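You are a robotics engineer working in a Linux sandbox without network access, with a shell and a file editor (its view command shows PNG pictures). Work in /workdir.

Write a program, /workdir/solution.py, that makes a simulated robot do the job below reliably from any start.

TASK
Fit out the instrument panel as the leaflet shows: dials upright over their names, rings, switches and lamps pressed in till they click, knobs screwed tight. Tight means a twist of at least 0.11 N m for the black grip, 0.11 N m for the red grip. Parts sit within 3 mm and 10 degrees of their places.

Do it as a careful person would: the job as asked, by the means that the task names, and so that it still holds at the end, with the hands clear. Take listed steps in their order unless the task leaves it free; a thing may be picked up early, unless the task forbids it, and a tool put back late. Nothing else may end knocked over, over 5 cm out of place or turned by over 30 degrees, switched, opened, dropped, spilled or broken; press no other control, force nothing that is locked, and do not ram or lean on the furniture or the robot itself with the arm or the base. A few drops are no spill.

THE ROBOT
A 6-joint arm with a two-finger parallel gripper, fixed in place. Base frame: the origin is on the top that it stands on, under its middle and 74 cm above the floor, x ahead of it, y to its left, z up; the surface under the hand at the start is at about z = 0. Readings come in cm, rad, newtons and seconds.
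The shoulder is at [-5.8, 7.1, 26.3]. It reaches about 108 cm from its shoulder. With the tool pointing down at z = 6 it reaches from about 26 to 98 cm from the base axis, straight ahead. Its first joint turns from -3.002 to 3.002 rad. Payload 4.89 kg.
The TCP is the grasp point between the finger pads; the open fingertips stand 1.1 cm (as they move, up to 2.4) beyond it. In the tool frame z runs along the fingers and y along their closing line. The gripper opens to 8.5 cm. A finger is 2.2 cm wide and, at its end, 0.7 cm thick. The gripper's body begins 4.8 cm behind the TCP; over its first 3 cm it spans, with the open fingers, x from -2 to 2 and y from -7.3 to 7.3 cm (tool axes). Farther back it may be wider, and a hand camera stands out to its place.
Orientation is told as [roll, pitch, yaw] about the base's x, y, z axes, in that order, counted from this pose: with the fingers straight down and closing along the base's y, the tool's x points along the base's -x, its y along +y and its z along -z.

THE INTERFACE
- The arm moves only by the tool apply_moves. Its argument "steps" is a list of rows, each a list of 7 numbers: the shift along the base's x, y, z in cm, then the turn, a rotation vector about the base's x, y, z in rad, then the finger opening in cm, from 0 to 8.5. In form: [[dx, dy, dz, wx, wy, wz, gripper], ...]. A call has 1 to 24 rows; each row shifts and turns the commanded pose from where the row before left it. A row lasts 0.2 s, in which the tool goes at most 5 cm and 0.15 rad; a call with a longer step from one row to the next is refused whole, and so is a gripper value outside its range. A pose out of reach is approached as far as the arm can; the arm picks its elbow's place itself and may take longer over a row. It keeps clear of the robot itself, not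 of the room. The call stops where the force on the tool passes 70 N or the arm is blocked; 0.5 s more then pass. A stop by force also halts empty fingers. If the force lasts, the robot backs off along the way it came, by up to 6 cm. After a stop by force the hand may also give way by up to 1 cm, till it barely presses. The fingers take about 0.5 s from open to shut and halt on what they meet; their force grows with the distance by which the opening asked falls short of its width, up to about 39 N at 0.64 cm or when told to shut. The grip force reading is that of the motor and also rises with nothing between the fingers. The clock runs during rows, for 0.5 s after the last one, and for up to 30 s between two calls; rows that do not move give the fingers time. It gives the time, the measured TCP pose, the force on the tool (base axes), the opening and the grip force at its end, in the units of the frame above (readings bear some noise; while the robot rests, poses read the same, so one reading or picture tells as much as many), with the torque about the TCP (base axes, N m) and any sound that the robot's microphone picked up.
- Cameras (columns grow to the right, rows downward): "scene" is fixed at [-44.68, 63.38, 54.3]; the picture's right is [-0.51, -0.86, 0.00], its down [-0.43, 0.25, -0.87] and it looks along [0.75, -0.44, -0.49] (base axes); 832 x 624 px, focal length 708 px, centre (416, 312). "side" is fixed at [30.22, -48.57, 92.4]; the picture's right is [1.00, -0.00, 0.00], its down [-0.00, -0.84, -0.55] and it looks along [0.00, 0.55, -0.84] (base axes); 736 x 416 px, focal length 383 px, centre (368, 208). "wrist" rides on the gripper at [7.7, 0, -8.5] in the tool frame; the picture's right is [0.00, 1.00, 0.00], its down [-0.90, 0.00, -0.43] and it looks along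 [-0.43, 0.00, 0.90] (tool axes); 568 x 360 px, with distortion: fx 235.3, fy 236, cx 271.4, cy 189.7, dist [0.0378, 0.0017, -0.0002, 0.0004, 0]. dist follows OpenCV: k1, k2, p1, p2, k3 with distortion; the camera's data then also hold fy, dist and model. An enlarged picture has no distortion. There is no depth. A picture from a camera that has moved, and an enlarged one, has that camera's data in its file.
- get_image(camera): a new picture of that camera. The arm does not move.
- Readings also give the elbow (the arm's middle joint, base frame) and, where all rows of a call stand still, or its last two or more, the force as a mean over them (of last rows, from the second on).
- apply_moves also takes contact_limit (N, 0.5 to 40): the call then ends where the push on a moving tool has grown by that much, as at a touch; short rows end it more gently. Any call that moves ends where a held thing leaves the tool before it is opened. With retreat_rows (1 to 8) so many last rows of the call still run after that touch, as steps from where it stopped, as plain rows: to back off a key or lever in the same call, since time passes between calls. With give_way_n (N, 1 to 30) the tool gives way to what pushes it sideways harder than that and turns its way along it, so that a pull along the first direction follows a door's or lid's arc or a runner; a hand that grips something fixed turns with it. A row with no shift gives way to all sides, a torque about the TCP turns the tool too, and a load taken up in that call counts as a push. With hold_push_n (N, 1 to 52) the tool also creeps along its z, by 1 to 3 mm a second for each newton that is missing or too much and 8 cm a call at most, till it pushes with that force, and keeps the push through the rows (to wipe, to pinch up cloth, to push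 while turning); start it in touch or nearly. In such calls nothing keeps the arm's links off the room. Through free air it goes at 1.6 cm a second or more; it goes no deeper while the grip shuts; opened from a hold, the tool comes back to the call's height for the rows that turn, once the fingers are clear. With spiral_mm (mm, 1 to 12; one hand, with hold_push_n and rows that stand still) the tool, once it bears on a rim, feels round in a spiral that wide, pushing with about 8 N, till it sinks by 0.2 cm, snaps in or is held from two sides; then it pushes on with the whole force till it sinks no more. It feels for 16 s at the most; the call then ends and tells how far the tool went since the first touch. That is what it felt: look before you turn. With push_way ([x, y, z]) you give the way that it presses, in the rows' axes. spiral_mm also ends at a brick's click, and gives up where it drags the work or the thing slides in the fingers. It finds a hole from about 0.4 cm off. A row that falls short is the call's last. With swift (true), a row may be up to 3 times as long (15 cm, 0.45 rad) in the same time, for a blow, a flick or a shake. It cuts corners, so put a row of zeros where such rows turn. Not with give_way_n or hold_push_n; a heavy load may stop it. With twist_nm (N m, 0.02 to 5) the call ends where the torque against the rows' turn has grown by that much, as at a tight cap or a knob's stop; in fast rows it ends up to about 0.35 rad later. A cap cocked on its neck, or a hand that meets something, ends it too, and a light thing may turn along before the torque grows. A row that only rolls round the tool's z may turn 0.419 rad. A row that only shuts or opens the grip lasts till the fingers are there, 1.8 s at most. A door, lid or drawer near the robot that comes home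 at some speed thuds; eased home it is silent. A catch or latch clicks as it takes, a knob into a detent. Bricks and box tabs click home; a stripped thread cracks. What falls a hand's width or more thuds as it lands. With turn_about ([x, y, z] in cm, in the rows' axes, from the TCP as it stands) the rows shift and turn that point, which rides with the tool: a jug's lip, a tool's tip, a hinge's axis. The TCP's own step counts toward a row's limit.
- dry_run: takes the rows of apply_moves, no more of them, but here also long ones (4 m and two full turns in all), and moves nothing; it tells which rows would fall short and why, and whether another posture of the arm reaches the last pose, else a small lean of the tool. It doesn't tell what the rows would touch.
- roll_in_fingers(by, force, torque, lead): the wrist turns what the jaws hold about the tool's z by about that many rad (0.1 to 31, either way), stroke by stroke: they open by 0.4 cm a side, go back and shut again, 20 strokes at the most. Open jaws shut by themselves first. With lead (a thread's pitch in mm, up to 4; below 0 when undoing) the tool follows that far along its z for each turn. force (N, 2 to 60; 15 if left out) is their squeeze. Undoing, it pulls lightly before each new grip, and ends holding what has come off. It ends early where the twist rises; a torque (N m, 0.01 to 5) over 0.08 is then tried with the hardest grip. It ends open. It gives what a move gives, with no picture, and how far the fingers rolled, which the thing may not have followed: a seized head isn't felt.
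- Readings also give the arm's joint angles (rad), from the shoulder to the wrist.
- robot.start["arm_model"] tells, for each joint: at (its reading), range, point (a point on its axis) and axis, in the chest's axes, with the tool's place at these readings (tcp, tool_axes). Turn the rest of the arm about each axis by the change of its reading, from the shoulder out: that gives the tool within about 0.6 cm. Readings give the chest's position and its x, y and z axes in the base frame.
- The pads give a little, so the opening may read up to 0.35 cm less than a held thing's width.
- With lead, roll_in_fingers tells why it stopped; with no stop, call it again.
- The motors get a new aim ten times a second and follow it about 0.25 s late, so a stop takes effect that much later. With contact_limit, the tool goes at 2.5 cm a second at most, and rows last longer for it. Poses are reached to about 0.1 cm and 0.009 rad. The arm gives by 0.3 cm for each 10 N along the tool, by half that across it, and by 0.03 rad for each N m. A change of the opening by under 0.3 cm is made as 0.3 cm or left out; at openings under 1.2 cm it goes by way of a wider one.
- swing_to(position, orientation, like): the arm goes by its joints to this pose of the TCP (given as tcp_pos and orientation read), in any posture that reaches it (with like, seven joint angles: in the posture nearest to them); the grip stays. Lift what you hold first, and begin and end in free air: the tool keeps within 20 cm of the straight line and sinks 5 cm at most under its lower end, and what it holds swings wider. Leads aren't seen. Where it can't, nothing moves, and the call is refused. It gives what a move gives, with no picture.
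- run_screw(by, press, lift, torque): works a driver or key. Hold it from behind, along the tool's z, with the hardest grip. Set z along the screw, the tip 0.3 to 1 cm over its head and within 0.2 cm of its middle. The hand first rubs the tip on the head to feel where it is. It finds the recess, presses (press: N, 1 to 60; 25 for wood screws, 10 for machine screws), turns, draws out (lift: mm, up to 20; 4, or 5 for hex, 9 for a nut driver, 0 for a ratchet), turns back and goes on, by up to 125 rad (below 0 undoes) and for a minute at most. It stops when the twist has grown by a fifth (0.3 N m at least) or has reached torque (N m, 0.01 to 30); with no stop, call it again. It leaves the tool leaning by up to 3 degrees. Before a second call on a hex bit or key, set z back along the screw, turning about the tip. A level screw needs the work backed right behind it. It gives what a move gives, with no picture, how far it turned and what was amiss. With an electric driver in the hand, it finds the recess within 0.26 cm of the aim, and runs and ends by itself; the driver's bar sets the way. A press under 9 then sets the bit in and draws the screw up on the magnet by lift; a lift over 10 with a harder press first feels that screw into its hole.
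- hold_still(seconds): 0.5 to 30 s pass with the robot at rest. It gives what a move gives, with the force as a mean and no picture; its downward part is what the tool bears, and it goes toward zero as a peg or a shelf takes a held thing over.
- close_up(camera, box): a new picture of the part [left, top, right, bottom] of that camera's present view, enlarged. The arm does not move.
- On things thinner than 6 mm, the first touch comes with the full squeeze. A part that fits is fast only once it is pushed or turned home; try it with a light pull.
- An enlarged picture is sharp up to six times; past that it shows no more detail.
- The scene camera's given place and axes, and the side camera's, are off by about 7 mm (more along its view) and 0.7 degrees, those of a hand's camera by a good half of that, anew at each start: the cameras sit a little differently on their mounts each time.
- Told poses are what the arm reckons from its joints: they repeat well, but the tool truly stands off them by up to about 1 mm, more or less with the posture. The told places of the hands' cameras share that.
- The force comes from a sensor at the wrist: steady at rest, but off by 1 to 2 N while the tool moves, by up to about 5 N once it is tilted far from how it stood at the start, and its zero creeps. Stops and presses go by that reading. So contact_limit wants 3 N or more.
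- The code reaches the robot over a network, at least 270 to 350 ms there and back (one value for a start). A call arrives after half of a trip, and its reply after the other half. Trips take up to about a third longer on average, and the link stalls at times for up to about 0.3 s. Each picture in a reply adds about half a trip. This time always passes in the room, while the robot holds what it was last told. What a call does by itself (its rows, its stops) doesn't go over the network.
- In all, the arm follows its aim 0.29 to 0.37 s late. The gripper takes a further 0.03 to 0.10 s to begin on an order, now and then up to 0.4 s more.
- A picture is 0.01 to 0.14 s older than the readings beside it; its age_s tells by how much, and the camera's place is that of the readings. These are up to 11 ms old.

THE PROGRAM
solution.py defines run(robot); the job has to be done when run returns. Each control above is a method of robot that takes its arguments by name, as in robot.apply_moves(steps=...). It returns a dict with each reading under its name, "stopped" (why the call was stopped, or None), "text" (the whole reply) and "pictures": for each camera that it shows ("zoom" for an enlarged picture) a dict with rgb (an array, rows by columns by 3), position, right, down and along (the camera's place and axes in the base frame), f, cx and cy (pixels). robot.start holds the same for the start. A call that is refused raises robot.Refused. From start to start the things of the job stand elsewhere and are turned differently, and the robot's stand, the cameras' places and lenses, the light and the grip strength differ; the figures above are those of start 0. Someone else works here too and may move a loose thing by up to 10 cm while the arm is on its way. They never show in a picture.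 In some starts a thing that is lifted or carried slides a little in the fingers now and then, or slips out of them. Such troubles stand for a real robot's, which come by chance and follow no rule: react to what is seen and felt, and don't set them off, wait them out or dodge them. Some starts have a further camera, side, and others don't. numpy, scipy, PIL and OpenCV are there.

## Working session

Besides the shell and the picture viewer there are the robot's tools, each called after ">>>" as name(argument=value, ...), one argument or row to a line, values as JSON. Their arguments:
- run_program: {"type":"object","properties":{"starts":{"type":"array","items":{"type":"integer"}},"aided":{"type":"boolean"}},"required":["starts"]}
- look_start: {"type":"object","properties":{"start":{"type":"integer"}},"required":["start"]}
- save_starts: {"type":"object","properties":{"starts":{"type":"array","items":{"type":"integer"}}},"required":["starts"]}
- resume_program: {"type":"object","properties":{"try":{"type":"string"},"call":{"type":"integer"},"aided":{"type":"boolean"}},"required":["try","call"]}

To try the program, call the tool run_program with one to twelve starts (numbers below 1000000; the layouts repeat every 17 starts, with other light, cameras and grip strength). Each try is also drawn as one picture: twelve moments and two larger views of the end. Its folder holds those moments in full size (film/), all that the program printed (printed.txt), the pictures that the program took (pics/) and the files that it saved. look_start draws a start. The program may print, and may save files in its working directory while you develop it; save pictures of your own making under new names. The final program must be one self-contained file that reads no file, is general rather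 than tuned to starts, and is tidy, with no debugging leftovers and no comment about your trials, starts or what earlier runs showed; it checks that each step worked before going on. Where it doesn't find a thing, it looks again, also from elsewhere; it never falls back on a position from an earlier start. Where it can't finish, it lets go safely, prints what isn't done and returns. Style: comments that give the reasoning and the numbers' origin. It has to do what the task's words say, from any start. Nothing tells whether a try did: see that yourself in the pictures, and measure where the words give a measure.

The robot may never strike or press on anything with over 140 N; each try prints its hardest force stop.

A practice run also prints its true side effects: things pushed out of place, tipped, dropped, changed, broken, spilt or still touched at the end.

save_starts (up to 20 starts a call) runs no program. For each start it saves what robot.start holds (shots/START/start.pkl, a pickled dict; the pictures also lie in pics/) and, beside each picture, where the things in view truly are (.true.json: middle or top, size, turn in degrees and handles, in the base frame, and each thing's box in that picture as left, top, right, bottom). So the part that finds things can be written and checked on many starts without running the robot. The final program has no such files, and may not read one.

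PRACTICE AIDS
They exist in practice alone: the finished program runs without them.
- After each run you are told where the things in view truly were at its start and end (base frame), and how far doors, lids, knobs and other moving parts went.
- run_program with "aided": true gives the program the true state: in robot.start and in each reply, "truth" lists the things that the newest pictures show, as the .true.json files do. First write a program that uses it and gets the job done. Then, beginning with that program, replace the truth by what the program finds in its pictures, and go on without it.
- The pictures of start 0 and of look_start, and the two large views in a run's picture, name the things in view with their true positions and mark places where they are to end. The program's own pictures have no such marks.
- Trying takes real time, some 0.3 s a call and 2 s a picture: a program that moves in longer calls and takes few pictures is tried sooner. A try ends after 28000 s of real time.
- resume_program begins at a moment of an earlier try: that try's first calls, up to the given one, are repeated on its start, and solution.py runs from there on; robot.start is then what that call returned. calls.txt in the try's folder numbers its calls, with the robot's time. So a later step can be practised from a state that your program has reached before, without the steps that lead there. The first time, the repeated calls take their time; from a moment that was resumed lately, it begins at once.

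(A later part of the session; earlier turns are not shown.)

```bash
cd /workdir && ls -la . src dev runs && cat src/10_geom.py src/20_arm.py
```

```text
.:
total 52
drwxr-xr-x  8 agent agent  4096 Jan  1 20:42 .
drwxr-xr-x 22 root  root   4096 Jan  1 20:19 ..
drwxr-xr-x  2 agent agent  4096 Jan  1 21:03 dev
drwxr-xr-x  2 agent agent  4096 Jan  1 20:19 pics
drwxr-xr-x 11 agent agent  4096 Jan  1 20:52 runs
drwxr-xr-x 19 agent agent  4096 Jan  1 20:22 shots
-rw-r--r--  1 agent agent 19675 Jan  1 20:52 solution.py
drwxr-xr-x  2 agent agent  4096 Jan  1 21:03 src
drwxr-xr-x  3 agent agent  4096 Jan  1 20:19 start0

dev:
total 6056
drwxr-xr-x 2 agent agent    4096 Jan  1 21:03 .
drwxr-xr-x 8 agent agent    4096 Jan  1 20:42 ..
-rw-r--r-- 1 agent agent    2136 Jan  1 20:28 base.py
-rw-r--r-- 1 agent agent     228 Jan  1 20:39 cal1.pkl
-rw-r--r-- 1 agent agent    1529 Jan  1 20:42 devlog.py
-rw-r--r-- 1 agent agent    2306 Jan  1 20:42 exp1.py
-rw-r--r-- 1 agent agent    3557 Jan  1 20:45 exp2.py
-rw-r--r-- 1 agent agent    1000 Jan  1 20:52 exp3.py
-rw-r--r-- 1 agent agent    1131 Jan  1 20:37 kin.py
-rw-r--r-- 1 agent agent     940 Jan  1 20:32 lay.py
-rw-r--r-- 1 agent agent 2519312 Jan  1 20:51 m1.png
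-rw-r--r-- 1 agent agent 1575097 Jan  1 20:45 m2.png
-rw-r--r-- 1 agent agent 2017928 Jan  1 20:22 m3.png
-rw-r--r-- 1 agent agent     757 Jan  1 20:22 mont.py
-rw-r--r-- 1 agent agent     701 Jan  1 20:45 prod.py
-rw-r--r-- 1 agent agent     906 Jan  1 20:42 show.py
-rw-r--r-- 1 agent agent     824 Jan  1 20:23 summ.py
-rw-r--r-- 1 agent agent     386 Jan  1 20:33 t1.py
-rw-r--r-- 1 agent agent    3522 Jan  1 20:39 t2.py
-rw-r--r-- 1 agent agent    1260 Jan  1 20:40 t3.py
-rw-r--r-- 1 agent agent    1392 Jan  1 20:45 t4.py
-rw-r--r-- 1 agent agent     430 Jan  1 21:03 t5.py
-rw-r--r-- 1 agent agent    1660 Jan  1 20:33 vis.py

runs:
total 44
drwxr-xr-x 11 agent agent 4096 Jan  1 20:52 .
drwxr-xr-x  8 agent agent 4096 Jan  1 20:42 ..
drwxr-xr-x  3 agent agent 4096 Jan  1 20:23 002_start2
drwxr-xr-x  4 agent agent 4096 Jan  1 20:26 003_start2
drwxr-xr-x  4 agent agent 4096 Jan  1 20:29 004_start1
drwxr-xr-x  4 agent agent 4096 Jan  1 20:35 005_start1
drwxr-xr-x  4 agent agent 4096 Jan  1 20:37 006_start6
drwxr-xr-x  4 agent agent 4096 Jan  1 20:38 007_start6
drwxr-xr-x  4 agent agent 4096 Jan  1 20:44 008_start14
drwxr-xr-x  4 agent agent 4096 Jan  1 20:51 009_start14
drwxr-xr-x  3 agent agent 4096 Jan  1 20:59 010_start14

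src:
total 48
drwxr-xr-x 2 agent agent  4096 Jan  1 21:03 .
drwxr-xr-x 8 agent agent  4096 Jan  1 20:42 ..
-rw-r--r-- 1 agent agent  4521 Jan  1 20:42 10_geom.py
-rw-r--r-- 1 agent agent 11352 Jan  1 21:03 20_arm.py
-rw-r--r-- 1 agent agent  8980 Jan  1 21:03 25_room.py
-rw-r--r-- 1 agent agent  7761 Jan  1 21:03 30_panel.py
import re

import cv2
import numpy as np
from scipy.ndimage import gaussian_filter1d
from scipy.optimize import least_squares, minimize
from scipy.spatial.transform import Rotation

# Lengths are in cm, angles in rad and forces in N throughout.


class Trouble(Exception):
    """A step did not work as it should."""


def wrap(angle):
    return (angle + np.pi) % (2 * np.pi) - np.pi


def unit(angle):
    """Level unit vector(s) in the plane."""
    return np.stack([np.cos(angle), np.sin(angle)], -1)


def turn2(angle):
    c, s = np.cos(angle), np.sin(angle)
    return np.array([[c, -s], [s, c]])


def turn3(angle):
    return Rotation.from_rotvec([0, 0, angle]).as_matrix()


def at_height(xy, z):
    xy = np.asarray(xy, float)[..., :2]
    return np.concatenate([xy, np.broadcast_to(z, xy.shape[:-1])[..., None]], -1)


FINGERS_DOWN = np.diag([-1.0, 1.0, -1.0])


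def tool_axes(orientation):
    return Rotation.from_euler("xyz", orientation).as_matrix() @ FINGERS_DOWN


class Pose:
    """A tool pose.  The hand camera looks along `heading`, the jaws close across it, and
    `lean` swings the fingers about their closing line towards the camera's side."""

    def __init__(self, position, heading, lean=0.0):
        self.p, self.heading, self.lean = np.array(position, float), float(heading), float(lean)
        self.R = tool_axes([0.0, self.lean, self.heading])

    def shifted(self, shift):
        return Pose(self.p + shift, self.heading, self.lean)

    def at(self, z):
        return Pose(at_height(self.p, z), self.heading, self.lean)


class View:
    """One picture with its camera.  `error` is the mounting error in the camera's own axes:
    three shifts, then a rotation vector."""

    def __init__(self, picture, error=None):
        self.picture = picture
        self.rgb = picture["rgb"]
        u, _, vt = np.linalg.svd(np.array([picture["right"], picture["down"], picture["along"]], float).T)
        self.told_c, self.told_R = np.array(picture["position"], float), u @ vt
        self.c, self.R = self.told_c, self.told_R
        if error is not None:
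            self.c = self.c + self.R @ error[:3]
            self.R = self.R @ Rotation.from_rotvec(error[3:]).as_matrix()
        self.f = np.array([picture["f"], picture.get("fy", picture["f"])])
        # The told centre counts from the picture's corner, arrays from the first pixel's middle.
        self.centre = np.array([picture["cx"], picture["cy"]]) - 0.5
        self.dist = np.array(picture.get("dist", np.zeros(5)), float)
        self.size = np.array(self.rgb.shape[1::-1])
        self._smooth = None

    @property
    def smooth(self):
        if self._smooth is None:
            self._smooth = cv2.GaussianBlur(self.rgb.astype(np.float32), (0, 0), 0.7)
        return self._smooth

    def project(self, points):
        q = (np.asarray(points, float) - self.c) @ self.R
        depth = np.maximum(q[..., 2], 1e-3)
        x, y = np.clip(q[..., 0] / depth, -9, 9), np.clip(q[..., 1] / depth, -9, 9)
        k1, k2, p1, p2, k3 = self.dist
        r2 = x * x + y * y
        k = 1 + r2 * (k1 + r2 * (k2 + r2 * k3))
        bent = np.stack([x * k + 2 * p1 * x * y + p2 * (r2 + 2 * x * x),
                         y * k + 2 * p2 * x * y + p1 * (r2 + 2 * y * y)], -1)
        return bent * self.f + self.centre

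    def inside(self, uv, margin=2):
        return ((uv >= margin) & (uv <= self.size - 1 - margin)).all(-1)

    def rays(self, uv):
        flat = ((np.asarray(uv, float) - self.centre) / self.f).reshape(-1, 1, 2)
        if self.dist.any():
            flat = cv2.undistortPoints(flat, np.eye(3), self.dist)
        return at_height(flat.reshape(-1, 2), 1.0) @ self.R.T

    def on_level(self, uv, z):
        """Where the pixels' rays meet the level plane at height z."""
        rays = self.rays(uv)
        return (self.c + rays * ((z - self.c[2]) / rays[:, 2])[:, None])[:, :2]

    def sample(self, uv, image=None):
        """Values of the smoothed picture (or of `image`) at pixel places of any shape."""
        image = self.smooth if image is None else image
        flat = np.asarray(uv, np.float32).reshape(-1, 2)
        count, width = len(flat), 1024   # remap takes no side longer than 32767
        grid = np.zeros((-(-max(count, 1) // width) * width, 2), np.float32)
        grid[:count] = flat
        values = cv2.remap(image, grid.reshape(-1, width, 2), None, cv2.INTER_LINEAR)
        return values.reshape((-1,) + image.shape[2:])[:count].reshape(uv.shape[:-1] + image.shape[2:])


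# ---------------------------------------------------------------------------------------------
# The arm
# ---------------------------------------------------------------------------------------------

OPEN = 8.5
ROW_SHIFT, ROW_TURN, ROWS = 4.6, 0.14, 24   # a little under the interface's limits for a row
USUAL, FLIPPED = 1, -1                      # the wrist's two postures: the sign of its middle joint
MAST = (-8.0, -17.0)                        # the mast on the robot's own stand


def tip_reach(gap):
    """How far the fingertips stand beyond the TCP, as felt by touching the bench."""
    return float(np.interp(gap, [0, 1.8, 3.0, 5.0, 6.5, 8.5], [2.35, 2.35, 2.28, 2.0, 1.7, 1.08]))


class Kinematics:
    """Closed-form joint angles, with the lengths taken from the robot's own arm model."""

    def __init__(self, start):
        model = start["arm_model"]
        chest = np.array(start["chest position"])
        point, axis = np.array(model["point"]) + chest, np.array(model["axis"])
        side = axis[1]

        def length(a, b):
            d = point[b] - point[a]
            return np.linalg.norm(d - side * (d @ side))

        self.shoulder = point[0]
        self.upper, self.fore = length(1, 3), length(3, 4)
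        self.offset = (point[5] - point[0]) @ side
        self.wrist, self.hand = abs(axis[5:7] @ (np.array(model["tcp"]) + chest - point[5]))
        self.low, self.high = np.array(model["range"]).T

    def radius(self, p):
        return float(np.linalg.norm(p[:2] - self.shoulder[:2]))

    def bearing(self, p):
        return float(np.arctan2(p[1] - self.shoulder[1], p[0] - self.shoulder[0]))

    def joints(self, pose, posture):
        """The seven joint readings for a pose, or None if the links cannot span it."""
        along = pose.R[:, 2]
        centre = pose.p - self.hand * along
        if self.radius(centre) <= self.offset:
            return None
        q1 = self.bearing(centre) - np.arcsin(self.offset / self.radius(centre))
        out, side = at_height(unit(q1), 0.0), at_height(unit(q1 + np.pi / 2), 0.0)
        link = posture * np.cross(along, side)
        link /= np.linalg.norm(link) + 1e-9
        end = centre - self.wrist * link - self.shoulder
        x, z = end @ out, end[2]
        cos3 = (x * x + z * z - self.upper ** 2 - self.fore ** 2) / (2 * self.upper * self.fore)
        if abs(cos3) > 1:
            return None
        q3 = np.arccos(cos3)
        q2 = np.arctan2(x, z) - np.arctan2(self.fore * np.sin(q3), self.upper + self.fore * cos3)
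        middle = (self.low[4] + self.high[4]) / 2
        q4 = middle + wrap(q2 + q3 - np.arctan2(-link[2], link @ out) - middle)
        q5 = np.arctan2(along @ np.cross(side, link), along @ side)
        q6 = np.arctan2(-pose.R[:, 0] @ np.cross(along, link), -pose.R[:, 0] @ link)
        return np.array([q1, q2, 0.0, q3, q4, q5, q6])

    def place(self, q):
        """TCP and tool axes for joint readings."""
        out, side = at_height(unit(q[0]), 0.0), at_height(unit(q[0] + np.pi / 2), 0.0)
        up = np.array([0.0, 0.0, 1.0])
        pitch = q[1] + q[3] - q[4]
        link = out * np.cos(pitch) - up * np.sin(pitch)
        along = side * np.cos(q[5]) + np.cross(side, link) * np.sin(q[5])
        x = -link * np.cos(q[6]) - np.cross(along, link) * np.sin(q[6])
        p = (self.shoulder + self.upper * (out * np.sin(q[1]) + up * np.cos(q[1]))
             + self.fore * (out * np.sin(q[1] + q[3]) + up * np.cos(q[1] + q[3]))
             + self.offset * side + self.wrist * link + self.hand * along)
        return p, np.stack([x, np.cross(along, x), along], 1)

    def allows(self, pose, posture, spare=0.0):
        """Joint readings if the pose is within the joints' ranges and off the arm's own body.

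        By dry runs, the forearm meets the shoulder once the elbow is bent beyond 2.79 rad, and
        the wrist does once its centre is within 19 to 20 cm of the first axis.  An elbow of at
        least 0.25 rad leaves some stretch for small corrections."""
        q = self.joints(pose, posture)
        if q is None or not 0.25 + spare <= q[3] <= 2.77 - spare / 4:
            return None
        if self.radius(pose.p - self.hand * pose.R[:, 2]) < 20.0 + 4 * spare:
            return None
        # Leaning back, the upper arm (radius 6.5) may meet the mast (radius 3.5) on the stand.
        back = np.linspace(0, self.upper * np.sin(q[1]), 5)[:, None, None] * unit(q[0])
        arm = self.shoulder[:2] + back + np.array([0.0, 7.0, 14.0])[:, None] * unit(q[0] + np.pi / 2)
        if np.linalg.norm(arm - MAST, axis=-1).min() < 10.5:
            return None
        margin = np.array([0.05, 0.05, 0.0, 0.0, 0.04, 0.05, 0.13]) + spare * np.array([1, 1, 0, 0, 0.3, 1, 1])
        return q if ((q >= self.low + margin) & (q <= self.high - margin)).all() else None


class Arm:
    """Moves the tool to absolute poses and keeps the latest readings."""

    def __init__(self, robot):
        self.robot, self.reading = robot, robot.start
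        self.kin = Kinematics(robot.start)
        self.gap = min(OPEN, robot.start["finger_gap"])
        self.aim_p, self.aim_R = self.p, self.R
        self.heard = ""
        camera = View(robot.start["pictures"]["wrist"])
        self.camera_at = self.R.T @ (camera.c - self.p)
        self.camera_axes = self.R.T @ camera.R
        self.camera_error = np.zeros(6)

    @property
    def p(self):
        return np.array(self.reading["tcp_pos"], float)

    @property
    def R(self):
        return tool_axes(self.reading["orientation"])

    @property
    def force(self):
        return np.array(self.reading.get("mean force", self.reading["contact_force"]), float)

    @property
    def width(self):
        return self.reading["finger_gap"]

    @property
    def posture(self):
        return USUAL if self.reading["joint angles"][5] > 0 else FLIPPED

    @property
    def pose(self):
        """The commanded pose."""
        heading = np.arctan2(-self.aim_R[0, 1], self.aim_R[1, 1])
        lean = np.arctan2(self.aim_R[2, 0], -self.aim_R[2, 2])
        return Pose(self.aim_p, heading, lean)

    def call(self, name, **arguments):
        reply = getattr(self.robot, name)(**arguments)
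        self.reading = reply
        self.heard += reply["text"]
        return reply

    def resync(self):
        self.aim_p, self.aim_R = self.p, self.R

    def rows(self, rows, **options):
        """Runs rows of any number; True if they all ran as asked.

        Rows count from the commanded pose, which the replies don't tell, so it is tracked here.
        Under load it lies beyond the measured one by the arm's give: 0.3 cm for 10 N along the
        tool.  A reading in free air that is off by more than the arm's accuracy resets it."""
        for first in range(0, len(rows), ROWS):
            part = np.array(rows[first:first + ROWS], float)
            before = self.aim_p
            reply = self.call("apply_moves", steps=part.tolist(), **options)
            self.gap = part[-1, 6]
            self.aim_p = self.aim_p + part[:, :3].sum(0)
            for row in part:
                self.aim_R = Rotation.from_rotvec(row[3:6]).as_matrix() @ self.aim_R
            if "on the row's line" in reply["text"] and not part[:, 3:6].any() and part[:, :3].any():
                way = (self.aim_p - before) / np.linalg.norm(self.aim_p - before)
                self.aim_p = before + way * ((self.p - before) @ way)
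            elif reply["stopped"] or "out of reach" in reply["text"]:
                self.resync()
            elif "hold_push_n" in options:
                self.aim_p = self.p - [0, 0, 0.03 * self.force[2]]
            elif np.linalg.norm(self.force) < 3 and not part[-1, :6].any():
                if np.linalg.norm(self.p - self.aim_p) > 0.16:
                    self.aim_p = self.p
                if Rotation.from_matrix(self.R @ self.aim_R.T).magnitude() > 0.016:
                    self.aim_R = self.R
            if reply["stopped"] or "out of reach" in reply["text"]:
                return False
        return True

    def in_reach(self, poses):
        """Asks the robot whether it can follow these poses, thinned out to one call's rows."""
        picks = np.unique(np.linspace(0, len(poses) - 1, min(len(poses), ROWS)).round().astype(int))
        rows, p, R = [], self.aim_p, self.aim_R
        for pose in (poses[i] for i in picks):
            rows.append([*(pose.p - p), *Rotation.from_matrix(pose.R @ R.T).as_rotvec(), self.gap])
            p, R = pose.p, pose.R
        return "fall short" not in self.robot.dry_run(steps=np.array(rows).tolist())["text"]

    def rows_through(self, poses, gap=None, step=ROW_SHIFT):
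        """Rows from the commanded pose through the given poses, each leg a straight line."""
        gap = self.gap if gap is None else gap
        rows, p, R = [], self.aim_p, self.aim_R
        for pose in poses:
            shift, turn = pose.p - p, Rotation.from_matrix(pose.R @ R.T).as_rotvec()
            count = int(max(1, np.ceil(np.linalg.norm(shift) / step), np.ceil(np.linalg.norm(turn) / ROW_TURN)))
            rows += [[*(shift / count), *(turn / count), gap]] * count
            p, R = pose.p, pose.R
        return rows

    def still(self, count=1, gap=None):
        return [[0, 0, 0, 0, 0, 0, self.gap if gap is None else gap]] * count

    def go(self, *poses, gap=None, step=ROW_SHIFT, rest=1, **options):
        return self.rows(self.rows_through(poses, gap, step) + self.still(rest, gap), **options)

    def jaws(self, gap):
        self.rows(self.still(3, gap))

    def settle(self, pose, within=0.035):
        """Goes to a pose close by, and takes out what the joints' friction leaves over."""
        self.go(pose)
        for _ in range(2):
            miss = pose.p - self.p
            if not within < np.linalg.norm(miss[:2]) < 0.5:
                break
            self.rows([[miss[0], miss[1], 0, 0, 0, 0, self.gap]] + self.still())

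    def view_from(self, pose):
        """The hand camera as it would stand at a pose, without a picture."""
        right, down, along = (pose.R @ self.camera_axes).T
        picture = dict(self.robot.start["pictures"]["wrist"], position=pose.p + pose.R @ self.camera_at,
                       right=right, down=down, along=along)
        return self.hand_view(picture)

    def hand_view(self, picture):
        view = View(picture, self.camera_error)
        view.tool_R = view.told_R @ self.camera_axes.T
        view.tool_p = view.told_c - view.tool_R @ self.camera_at
        view.gap = self.width
        return view

    def look(self, around=None):
        """A picture from the hand camera; enlarged to hold the given points, if any."""
        if around is None:
            return self.hand_view(self.robot.get_image(camera="wrist")["pictures"]["wrist"])
        whole = self.view_from(self.pose)
        uv = np.clip(whole.project(around).reshape(-1, 2), 0, whole.size)
        # The picture keeps its shape, and gains no detail past six times.
        half = whole.size * np.clip((np.ptp(uv, axis=0) / whole.size).max(), 1 / 6, 0.9) / 2
        middle = np.clip((uv.min(0) + uv.max(0)) / 2, half, whole.size - half)
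        box = [int(round(v)) for v in (*(middle - half), *(middle + half))]
        return self.hand_view(self.robot.close_up(camera="wrist", box=box)["pictures"]["zoom"])
```

```bash
cd /workdir && cat src/25_room.py src/30_panel.py
```

```text
# ---------------------------------------------------------------------------------------------
# Keeping clear of things
# ---------------------------------------------------------------------------------------------

class Solid:
    """A convex body, as the planes that bound it."""

    def __init__(self, normals, offsets):
        size = np.linalg.norm(normals, axis=1)
        self.normals, self.offsets = np.array(normals) / size[:, None], np.array(offsets) / size

    def distance(self, points):
        """Never more than the true distance; below zero inside."""
        return (points @ self.normals.T - self.offsets).max(-1)

    def hides(self, eye, points):
        """Whether the body cuts the lines from the eye to the points."""
        start, slope = self.normals @ eye - self.offsets, (points - eye) @ self.normals.T
        crossing = -start / np.where(abs(slope) < 1e-9, 1e-9, slope)
        enter = np.where(slope < 0, crossing, 0.0).max(-1)
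        return enter < np.where(slope >= 0, crossing, 0.995).min(-1)


def prism(outline, bottom, top):
    """An upright body over a convex outline that runs anticlockwise."""
    outline = np.asarray(outline, float)
    sides = np.roll(outline, -1, 0) - outline
    normals = np.c_[sides[:, 1], -sides[:, 0]]
    return Solid(np.r_[at_height(normals, 0.0), [[0, 0, 1], [0, 0, -1]]], np.r_[(normals * outline).sum(1), top, -bottom])


def post(centre, radius, bottom, top):
    return prism(np.asarray(centre)[:2] + radius / np.cos(np.pi / 12) * unit(np.arange(12) * np.pi / 6), bottom, top)


def block(centre, angle, half, bottom, top):
    corners = np.array([[1, -1], [1, 1], [-1, 1], [-1, -1]]) * half
    return prism(np.asarray(centre)[:2] + corners @ turn2(angle).T, bottom, top)


# The robot's own stand, measured from pictures: a plate that overhangs the bench, its round
# foot, and the arm's base on it.
STAND = [block((2.25, -4.75), 0.0, (13.9, 16.9), 6.8, 10.1), post((0, 0), 12.0, -1, 7), post((6, 0), 7.6, 10, 33)]


def hand_points(gap):
    """Points on the hand's skin in the tool frame, from its data and from side pictures."""
    reach, half = tip_reach(gap), gap / 2
    sections = [(half, reach), (half + 0.7, reach)]
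    sections += [(y, reach - back) for y in (half, half + 1.35) for back in (0.65, 1.7, 2.8, 3.9)]
    points = [(x, y, z) for x in (-1.1, 0, 1.1) for y, z in sections]
    points += [(x, y, z) for x in (-1.4, 1.4) for y, z in ((half + 3.2, reach - 5), (half / 2 + 5, -6.5), (6.8, -9.5))]
    points += [(x, y, z) for x in (-2, 2) for y in (0, 3) for z in (-4.8, -7.5)]
    points += [(*(r * unit(a)), z) for r, z in ((3.8, -10.3), (3.8, -14), (4, -18), (6, -24)) for a in np.arange(5) * np.pi / 4]
    points += [(-5.3, 2, -8.5), (-5.3, 2, -12.3), (-3, 2, -8.5)]                            # the box at its back
    points += [(6.5, 1.4, -9.5), (8.8, 1.4, -8.4), (9.7, 1.4, -10.6), (7.5, 1.4, -11.7), (5, 1, -11.3)]  # the camera
    return np.r_[points, np.array(points) * [1, -1, 1]]


def clearance(points, solids):
    return min(solid.distance(points).min() for solid in solids)


def between(start, goal, count):
    """`count` poses along the straight line, ending at the goal; headings are taken as they stand."""
    return [Pose(start.p + (goal.p - start.p) * t, start.heading + (goal.heading - start.heading) * t,
                 start.lean + (goal.lean - start.lean) * t) for t in np.arange(1, count + 1) / count]


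class Mover:
    """Takes the hand, with what it holds, from place to place through free air."""

    def __init__(self, arm):
        self.arm, self.kin = arm, arm.kin
        self.solids = list(STAND)
        self.load = np.zeros((0, 3))    # points on the held thing, in the tool frame
        self.floor = 30.0               # how high to stay over whatever is not among the solids
        self.swing_bearing = 0.0

    def skin(self, poses, gap=None):
        points = np.r_[hand_points(self.arm.gap if gap is None else gap), self.load]
        return np.array([points @ pose.R.T + pose.p for pose in poses])

    def routes(self, start, goal, posture):
        """Yields lists of poses from start to goal, lowest first: up, across, down."""
        first, last = self.kin.joints(start, posture), self.kin.allows(goal, posture)
        if first is None or last is None:
            return
        # The hand turns the way round that keeps its last joint within range.
        turn = (last[0] - first[0]) - (last[6] - first[6])
        goal = Pose(goal.p, start.heading + turn + wrap(goal.heading - start.heading - turn), goal.lean)
        hang = max(pose.p[2] - self.skin([pose])[..., 2].min() for pose in (start, goal))
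        low = self.floor + hang
        count = int(max(np.linalg.norm(goal.p - start.p) / 4.2, abs(goal.heading - start.heading) / 0.135,
                        abs(goal.lean - start.lean) / 0.135)) + 1
        ends = self.skin([start, goal])
        room = min(1.2, clearance(ends, self.solids) - 0.1)
        rises = [(0, 0), (0, 2), (2, 0), (2, 2), (0, 4.5), (4.5, 0), (4.5, 4.5), (0, 8), (8, 0), (8, 8), (13, 13), (18, 18)]
        for inner in (0.0, 24.0, 31.0, 38.0):   # bow out round the arm's base if need be
            for rise in rises:
                up, over = start.at(max(start.p[2], low + rise[0])), goal.at(max(goal.p[2], low + rise[1]))
                across = between(up, over, count)
                for i, pose in enumerate(across[:-1]):
                    short = min(inner - self.kin.radius(pose.p), 3.0 * (i + 1), 3.0 * (count - 1 - i))
                    if short > 0:
                        across[i] = pose.shifted(at_height(short * unit(self.kin.bearing(pose.p)), 0.0))
                legs = [between(a, b, int(np.ceil(abs(a.p[2] - b.p[2]) / 4.2))) if a.p[2] != b.p[2] else []
                        for a, b in ((start, up), (over, goal))]
                route = legs[0] + across + legs[1]
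                joints = [self.kin.allows(pose, posture, -0.04) for pose in route]
                if any(q is None for q in joints) or abs(np.diff([first] + joints, axis=0)).max() > 1.0:
                    continue
                fine = [pose for a, b in zip([start] + route, route) for pose in between(a, b, 2)]
                if clearance(self.skin(fine), self.solids) > room:
                    yield route

    def can_reach(self, start, goal, posture):
        return next(self.routes(start, goal, posture), None) is not None

    def travel(self, goal, posture=None):
        """Moves to a pose in free air; raises Trouble if there is no way or the move was stopped."""
        if posture not in (None, self.arm.posture):
            self.swing()
        for _, route in zip(range(6), self.routes(self.arm.pose, goal, self.arm.posture)):
            if self.arm.in_reach(route):
                if not self.arm.go(*route):
                    raise Trouble("the way was cut short")
                return
        if posture is None or not self.go_home():
            raise Trouble("no free way")
        self.travel(goal)

    def homes(self):
        """Poses in front of the arm that both postures reach."""
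        for turn in (0.0, -0.35, 0.35, -0.7, 0.7):
            bearing = self.swing_bearing + turn
            yield Pose(at_height(self.kin.shoulder[:2] + 33 * unit(bearing), 19.0), bearing - 0.4 + np.pi / 2)

    def go_home(self):
        for home in self.homes():
            if self.can_reach(self.arm.pose, home, self.arm.posture):
                self.travel(home)
                return True
        return False

    def swing(self):
        """Changes the wrist's posture.  Three short hops along the straight line between the two
        sets of joint angles keep the swing on a known way, on which the hand rises."""
        posture = self.arm.posture
        points = np.r_[hand_points(self.arm.gap), self.load]
        for home in self.homes():
            first, last = self.kin.allows(home, posture), self.kin.allows(home, -posture)
            if first is None or last is None or not self.can_reach(self.arm.pose, home, posture):
                continue
            way = [self.kin.place(first + (last - first) * t) for t in np.linspace(0, 1, 13)]
            if clearance(np.array([points @ R.T + p for p, R in way]), self.solids) < 4:
                continue
            self.travel(home)
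            for hop in (4, 8, 12):
                p, R = way[hop]
                orientation = Rotation.from_matrix(R @ FINGERS_DOWN).as_euler("xyz")
                reply = self.arm.call("swing_to", position=p.tolist(), orientation=orientation.tolist(),
                                      like=(first + (last - first) * hop / 12).tolist())
                self.arm.aim_p, self.arm.aim_R = p, R
                if reply["stopped"] and "held thing" not in reply["text"]:
                    self.arm.resync()
                    raise Trouble("the wrist's swing was stopped")
            return
        raise Trouble("no room to swing the wrist")


# ---------------------------------------------------------------------------------------------
# The panel
# ---------------------------------------------------------------------------------------------

# The panel's drawing, measured from pictures: x to the reader's right, y up, from the keyhole.
PANEL_TOP = 3.9
DIAL_SEATS = {"fuel": (-13.7, 0.2), "speed": (-7.8, 6.0), "horizon": (0.0, 7.2),
              "altitude": (7.8, 6.0), "engine": (13.7, 0.2)}
DIAL_HOLE = 2.11
LAMP_SEATS = {"red": (-4.5, 0.0), "green": (4.5, 0.0)}
STUDS = {"black": (-10.5, -5.5), "red": (10.5, -5.5)}
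SLOTS = [(-4.5, -5.02), (0.0, -5.02), (4.5, -5.02)]
SLOT_HALF = (0.61, 0.91)
PANEL_OUTLINE = np.r_[[[18.0, -7.9]], unit(np.linspace(0, np.pi, 19)) * [18.0, 11.6], [[-18.0, -7.9]]]


def panel_edges(holes=tuple(DIAL_SEATS), slots=tuple(SLOTS), lamps=True, studs=True):
    """Points on the panel's sharp edges with their normals, in the panel's frame."""
    circles = [(DIAL_SEATS[name], DIAL_HOLE) for name in holes]
    if lamps:
        circles += [(seat, r) for seat in LAMP_SEATS.values() for r in (1.36, 1.04)]
    if studs:
        circles += [(seat, 1.21) for seat in STUDS.values()]
    around = unit(np.arange(32) * np.pi / 16)
    points = [np.array(centre) + r * around for centre, r in circles]
    normals = [around] * len(circles)
    for centre in slots:
        for normal in unit(np.arange(4) * np.pi / 2):
            along = np.linspace(-0.7, 0.7, 5)[:, None] * [-normal[1], normal[0]]
            points.append(centre + (normal + along) * SLOT_HALF)
            normals.append(np.tile(normal, (5, 1)))
    return np.concatenate(points), np.concatenate(normals)


def strongest_edges(view, points, normals, reach):
    """The pixel of the strongest colour change within `reach` along each 3D normal."""
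    steps = np.linspace(-reach, reach, 41)
    uv = view.project(points[:, None] + steps[:, None] * normals[:, None])
    change = np.linalg.norm(gaussian_filter1d(view.sample(uv), 1.5, axis=1, order=1, mode="nearest"), axis=2)
    peak = change.argmax(1)
    good = view.inside(uv).all(1) & (peak > 2) & (peak < 38) & (change.max(1) > 0.8)
    row, peak = np.arange(len(peak)), np.clip(peak, 1, 39)
    before, top, after = change[row, peak - 1], change[row, peak], change[row, peak + 1]
    between = 0.5 * (before - after) / (before - 2 * top + after - 1e-9)
    return uv[row, peak] + between[:, None] * (uv[row, peak + 1] - uv[row, peak - 1]) / 2, good


class Panel:
    def __init__(self, origin, angle):
        self.origin, self.angle = np.array(origin, float), float(angle)

    def to_base(self, xy):
        return np.asarray(xy, float) @ turn2(self.angle).T + self.origin

    def from_base(self, xy):
        return (np.asarray(xy, float)[..., :2] - self.origin) @ turn2(self.angle)


def fit_panel(pictures, panel, error, edges, reaches, calibrate=False):
    """Fits the panel's pose, and if asked the camera's mounting error, to edges in pictures.
    Returns both, and the share of the edge points in view that lie within 0.6 mm."""
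    points, normals = edges
    x = np.r_[panel.origin, panel.angle, error]
    free = 9 if calibrate else 3
    # The priors are the stated sizes of the mounting error: 4 mm and 0.4 degrees.
    prior = 0.03 / np.array([0.4] * 3 + [0.007] * 3)

    def misses(y, found):
        y = np.r_[y, x[free:]]
        trial = Panel(y[:2], y[2])
        return np.concatenate([((trial.from_base(View(picture, y[3:]).on_level(uv, PANEL_TOP)) - points[good])
                                * normals[good]).sum(1) for picture, uv, good in found] + [y[3:free] * prior[:free - 3]])

    for reach in reaches:
        trial, found, in_view = Panel(x[:2], x[2]), [], 0
        for picture in pictures:
            view = View(picture, x[3:])
            placed = at_height(trial.to_base(points), PANEL_TOP)
            uv, good = strongest_edges(view, placed, at_height(normals @ turn2(x[2]).T, 0.0), reach)
            in_view += view.inside(view.project(placed), 8).sum()
            if good.any():
                found.append((picture, uv[good], good))
        if not found:
            return panel, error, 0.0
        x[:free] = least_squares(misses, x[:free], args=(found,), loss="cauchy", f_scale=reach / 4, x_scale="jac").x
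    return Panel(x[:2], x[2]), x[3:], (abs(misses(x[:free], found)) < 0.06).sum() / max(in_view, 60)


def level_grid(centre, half, step, angle=0.0):
    """Points of a level grid about `centre`, as rows by columns by 2, y growing with the rows."""
    nx, ny = np.round(np.broadcast_to(half, 2) / step).astype(int)
    grid = np.stack(np.meshgrid(np.arange(-nx, nx + 1), np.arange(-ny, ny + 1)), -1) * step
    return grid @ turn2(angle).T + np.asarray(centre)[:2]


def hidden_by_hand(view, points):
    """Whether the fingers or the gripper's body stand between the hand camera and the points."""
    if not hasattr(view, "tool_R"):
        return np.zeros(points.shape[:-1], bool)
    if not hasattr(view, "hand_mask"):
        mask = np.zeros(view.rgb.shape[:2], np.uint8)
        reach, half = tip_reach(view.gap), view.gap / 2
        pad = [(x, y, z) for x in (-1.15, 1.15) for y in (half - 0.03, half + 1.45) for z in (reach + 0.05, reach - 4)]
        link = [(x, y, z) for x in (-2, 2) for y, z in ((half, reach - 3.7), (half + 3.3, reach - 4), (7, -7), (0, -7))]
        body = [(x, y, z) for x in (-2.1, 2.1) for y in (0, 4) for z in (-4.6, -7)]
        for corners in (pad, link, body):
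            for side in (1, -1):
                uv = view.project(np.array(corners) * [1, side, 1] @ view.tool_R.T + view.tool_p)
                cv2.fillConvexPoly(mask, cv2.convexHull(np.clip(uv, -9e3, 9e3).round().astype(np.int32)), 255)
        view.hand_mask = mask
    return view.sample(view.project(points), view.hand_mask) > 0


def in_sight(view, points):
    ahead = (points - view.c) @ view.R[:, 2] > 1
    return ahead & view.inside(view.project(points)) & ~hidden_by_hand(view, points)


def bench_colour(colours):
    """The bench is the commonest bright, nearly grey surface; its colour shows the light's cast."""
    colours = colours.reshape(-1, 3)
    brightest = colours.max(1)
    grey = colours[(np.ptp(colours, axis=1) < 0.3 * brightest) & (brightest > 0.6 * np.percentile(brightest, 90))]
    return np.median(grey if len(grey) > 20 else colours, axis=0) + 1


def spot_panel(view, centre, half, step):
    """The best match of the panel's green shape within a square: (score up to 1, Panel)."""
    grid = level_grid(centre, half, step)
    points = at_height(grid, PANEL_TOP)
    seen = in_sight(view, points)
    if seen.sum() < 100:
        return 0.0, None
    colours = view.sample(view.project(points))
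    logs = np.log((colours + 4) / bench_colour(colours[seen]))
    # Against the bench the paint is less than 0.7 as bright and some 15 % greener.
    green = np.clip((logs[..., 1] - (logs[..., 0] + logs[..., 2]) / 2 - 0.04) / 0.06, 0, 1) * (logs[..., 1] < -0.3)
    evidence = ((2 * green - 1) * seen).astype(np.float32)
    best = (0.0, None)
    for angle in np.arange(0, 2 * np.pi, np.radians(4)):
        local = level_grid((0, 0), 23.0, step) @ turn2(angle)
        outside = prism(PANEL_OUTLINE, -1, 1).distance(at_height(local, 0.0))
        paint = outside < 0
        for seat in DIAL_SEATS.values():
            paint &= np.linalg.norm(local - seat, axis=-1) > DIAL_HOLE
        bare = ~paint & (outside < 2.5)
        kernel = (paint / paint.sum() - bare / bare.sum()) / 2
        score = cv2.filter2D(evidence, -1, kernel.astype(np.float32), borderType=cv2.BORDER_CONSTANT)
        if score.max() > best[0]:
            best = (float(score.max()), Panel(grid[np.unravel_index(score.argmax(), score.shape)], angle))
    return best
```

```bash
cd /workdir && cat dev/devlog.py dev/prod.py dev/show.py dev/lay.py dev/mont.py; cat dev/exp3.py
```

```text
import pickle
LOG=[]
_call=Arm.call
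def call(self,name,**k):
    r=_call(self,name,**k)
    o={a:b for a,b in k.items() if a!='steps'}
    print(name[:5],'t',r['time_s'],'p',r['tcp_pos'],'o',r['orientation'],'F',r.get('mean force',r['contact_force']),'T',r['ft_torque'],'gap',r['finger_gap'],r['gripper_force'],o or '')
    std=('time_s','tcp_pos','orientation','contact_force','ft_torque','finger_gap','gripper_force','joint','elbow','chest','mean force')
    for l in r['text'].split('\n'):
        if not l.startswith(std): print('    >>',l.replace("; the commanded pose now lies on the row's line, as far along as the tool got",''))
    return r
Arm.call=call
_look=Arm.look
def look(self,box=None,tag=''):
    v=_look(self,box)
    LOG.append(dict(pic=v.picture,err=self.camera_error.copy(),tool_p=v.tool_p,tool_R=v.tool_R,gap=v.gap,truth=self.reading.get('truth'),tag=tag))
    print('   [pic %d %s]'%(len(LOG)-1,tag))
    return v
Arm.look=look
def save(): pickle.dump(LOG,open('log.pkl','wb'))
def scene_zoom(arm,P,half,tag='',cam='scene'):
    v=View(arm.robot.start['pictures'][cam]); uv=v.project(P); h=half*v.f[0]/np.linalg.norm(P-v.c)
    b=np.clip([uv[0]-h*1.33,uv[1]-h,uv[0]+h*1.33,uv[1]+h],0,[*v.size,*v.size])
    try: r=arm.robot.close_up(camera=cam,box=[int(x) for x in b])
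    except arm.robot.Refused as e: print('no zoom',e); return
    LOG.append(dict(pic=r['pictures']['zoom'],tag='scene '+tag,tool_p=arm.p,tool_R=arm.R,err=None,truth=r.get('truth')))
    print('   [pic %d scene %s]'%(len(LOG)-1,tag))
import sys,glob,pickle
sys.path.insert(0,'/workdir/dev')
for _f in sorted(glob.glob('/workdir/src/*.py')): exec(compile(open(_f).read(),_f,'exec'))
from mont import mont
from show import rundir
def log(n): return pickle.load(open(rundir(str(n))+'/log.pkl','rb'))
def lview(l,err='own'):
    v=View(l['pic'],l['err'] if isinstance(err,str) else err); v.tool_p=l.get('tool_p'); v.tool_R=l.get('tool_R'); v.gap=l.get('gap'); return v
def dortho(v,c,ang,z,hw,hh,res):
    xs=np.arange(-hw,hw+1e-6,res); ys=np.arange(hh,-hh-1e-6,-res)
    P=np.stack(np.meshgrid(xs,ys),-1)@turn2(ang).T+np.asarray(c)[:2]
    return np.clip(v.sample(v.project(at_height(P,z)),v.rgb),0,255).astype(np.uint8)[...,::-1].copy()
import sys,pickle,cv2,glob,numpy as np
sys.path.insert(0,'/workdir/dev')
from mont import mont
def rundir(a): return sorted(glob.glob('/workdir/runs/*'))[-1] if a=='last' else glob.glob('/workdir/runs/%03d_*'%int(a))[0]
if __name__=='__main__':
    L=pickle.load(open(rundir(sys.argv[1])+'/log.pkl','rb')); cols=int(sys.argv[2]); W=int(sys.argv[3]); idx=[]
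    for a in sys.argv[4:]:
        if a[0].isdigit():
            a=a.split('-'); idx+=list(range(int(a[0]),int(a[-1])+1))
        else: idx+=[i for i,l in enumerate(L) if a in l['tag']]
    ims=[]
    for i in idx:
        if i>=len(L): continue
        im=L[i]['pic']['rgb'][...,::-1]; s=min(W/im.shape[1],W*.7/im.shape[0]); im=cv2.resize(im,None,fx=s,fy=s,interpolation=cv2.INTER_AREA if s<1 else cv2.INTER_CUBIC)
        cv2.putText(im,'%d %s'%(i,L[i]['tag']),(4,14),0,0.5,(0,255,255),1); ims.append(im)
    mont(ims,cols,'/workdir/dev/m1.png')
import pickle, json, numpy as np, glob
def truth(s):
    T={}
    for f in glob.glob(f'/workdir/shots/{s}/pics/*.true.json'):
        for t in json.load(open(f))['things']:
            T[(t['name'],tuple(t['centre']))]=t
    return list(T.values())
def frame(T):
    k=[t for t in T if t['name']=='starter key'][0]
    a=np.radians(k['yaw']); X=np.array([np.cos(a),np.sin(a)]); Y=np.array([-X[1],X[0]])
    o=np.array(k['centre'][:2])-32*X
    return o,X,Y,a
if __name__=='__main__':
  for s in range(17):
    T=truth(s); o,X,Y,a=frame(T)
    print(s,'o',o.round(1),'yaw',np.degrees(a).round(),'n',len(T))
    out=[]
    for t in T:
        if 'gauge' in t['name'] or 'ring' in t['name']:
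            c=np.array(t['centre'][:2]); r=np.linalg.norm(c-[6,0])
            out.append('%s(%.0f,%.0f|r%.0f%s)'%(t['name'][:2],c[0],c[1],r,'|%d'%((t['yaw']-np.degrees(a)+180)%360-180) if 'gauge' in t['name'] else ''))
    print('   ',' '.join(out))
import sys, cv2, numpy as np
def mont(files, cols, out, scale=1.0, labels=True):
    ims=[]
    for f in files:
        im=cv2.imread(f) if isinstance(f,str) else f
        im=cv2.resize(im,None,fx=scale,fy=scale,interpolation=cv2.INTER_AREA if scale<1 else cv2.INTER_CUBIC)
        if labels and isinstance(f,str): cv2.putText(im,f[-32:],(4,14),0,0.45,(0,255,255),1)
        ims.append(im)
    h=max(i.shape[0] for i in ims); w=max(i.shape[1] for i in ims)
    rows=(len(ims)+cols-1)//cols
    M=np.zeros((rows*h,cols*w,3),np.uint8)
    for k,i in enumerate(ims):
        M[k//cols*h:k//cols*h+i.shape[0],k%cols*w:k%cols*w+i.shape[1]]=i
    cv2.imwrite(out,M)
if __name__=='__main__':
    mont(sys.argv[4:],int(sys.argv[1]),sys.argv[3],float(sys.argv[2]))
def run(robot):
    print(list(robot.start))
    class A(Arm):
        def __init__(s,robot):
            s.robot,s.reading=robot,robot.start; s.gap=3.86; s.resync(); s.heard=''
    arm=A(robot)
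    c=np.array([40.68,30.03])
    arm.go(Pose(at_height(c,12),0),gap=4.2); arm.go(Pose(at_height(c,8.6),0),rest=2)
    arm.go(Pose(at_height(c,7),0),step=0.15,contact_limit=4,rest=0)
    for f in (15,25,30,35,40,45,50):
        arm.heard=''; arm.rows(arm.still(6),hold_push_n=f)
        if 'snap' in arm.heard: break
    arm.rows([[0,0,2,0,0,0,4.2]]*3); arm.rows(arm.still(2)); arm.resync()
    c=np.array([27.98,19.5])
    arm.go(Pose(at_height(c,13),0),gap=3.6); arm.go(Pose(at_height(c,8.3),0),rest=2)
    arm.jaws(0)
    for tw in (0.08,0.12,0.16,0.2,0.25,0.3,0.4,0.5,0.7):
        arm.rows([[0,0,0,0,0,-0.03,0]]*15,twist_nm=tw)
        arm.rows(arm.still(3))
        arm.jaws(3.4); arm.resync(); arm.go(Pose(at_height(c,8.3),0),rest=2); arm.jaws(0)
    arm.jaws(3.6); arm.rows([[0,0,2,0,0,0,3.6]]*3)
```

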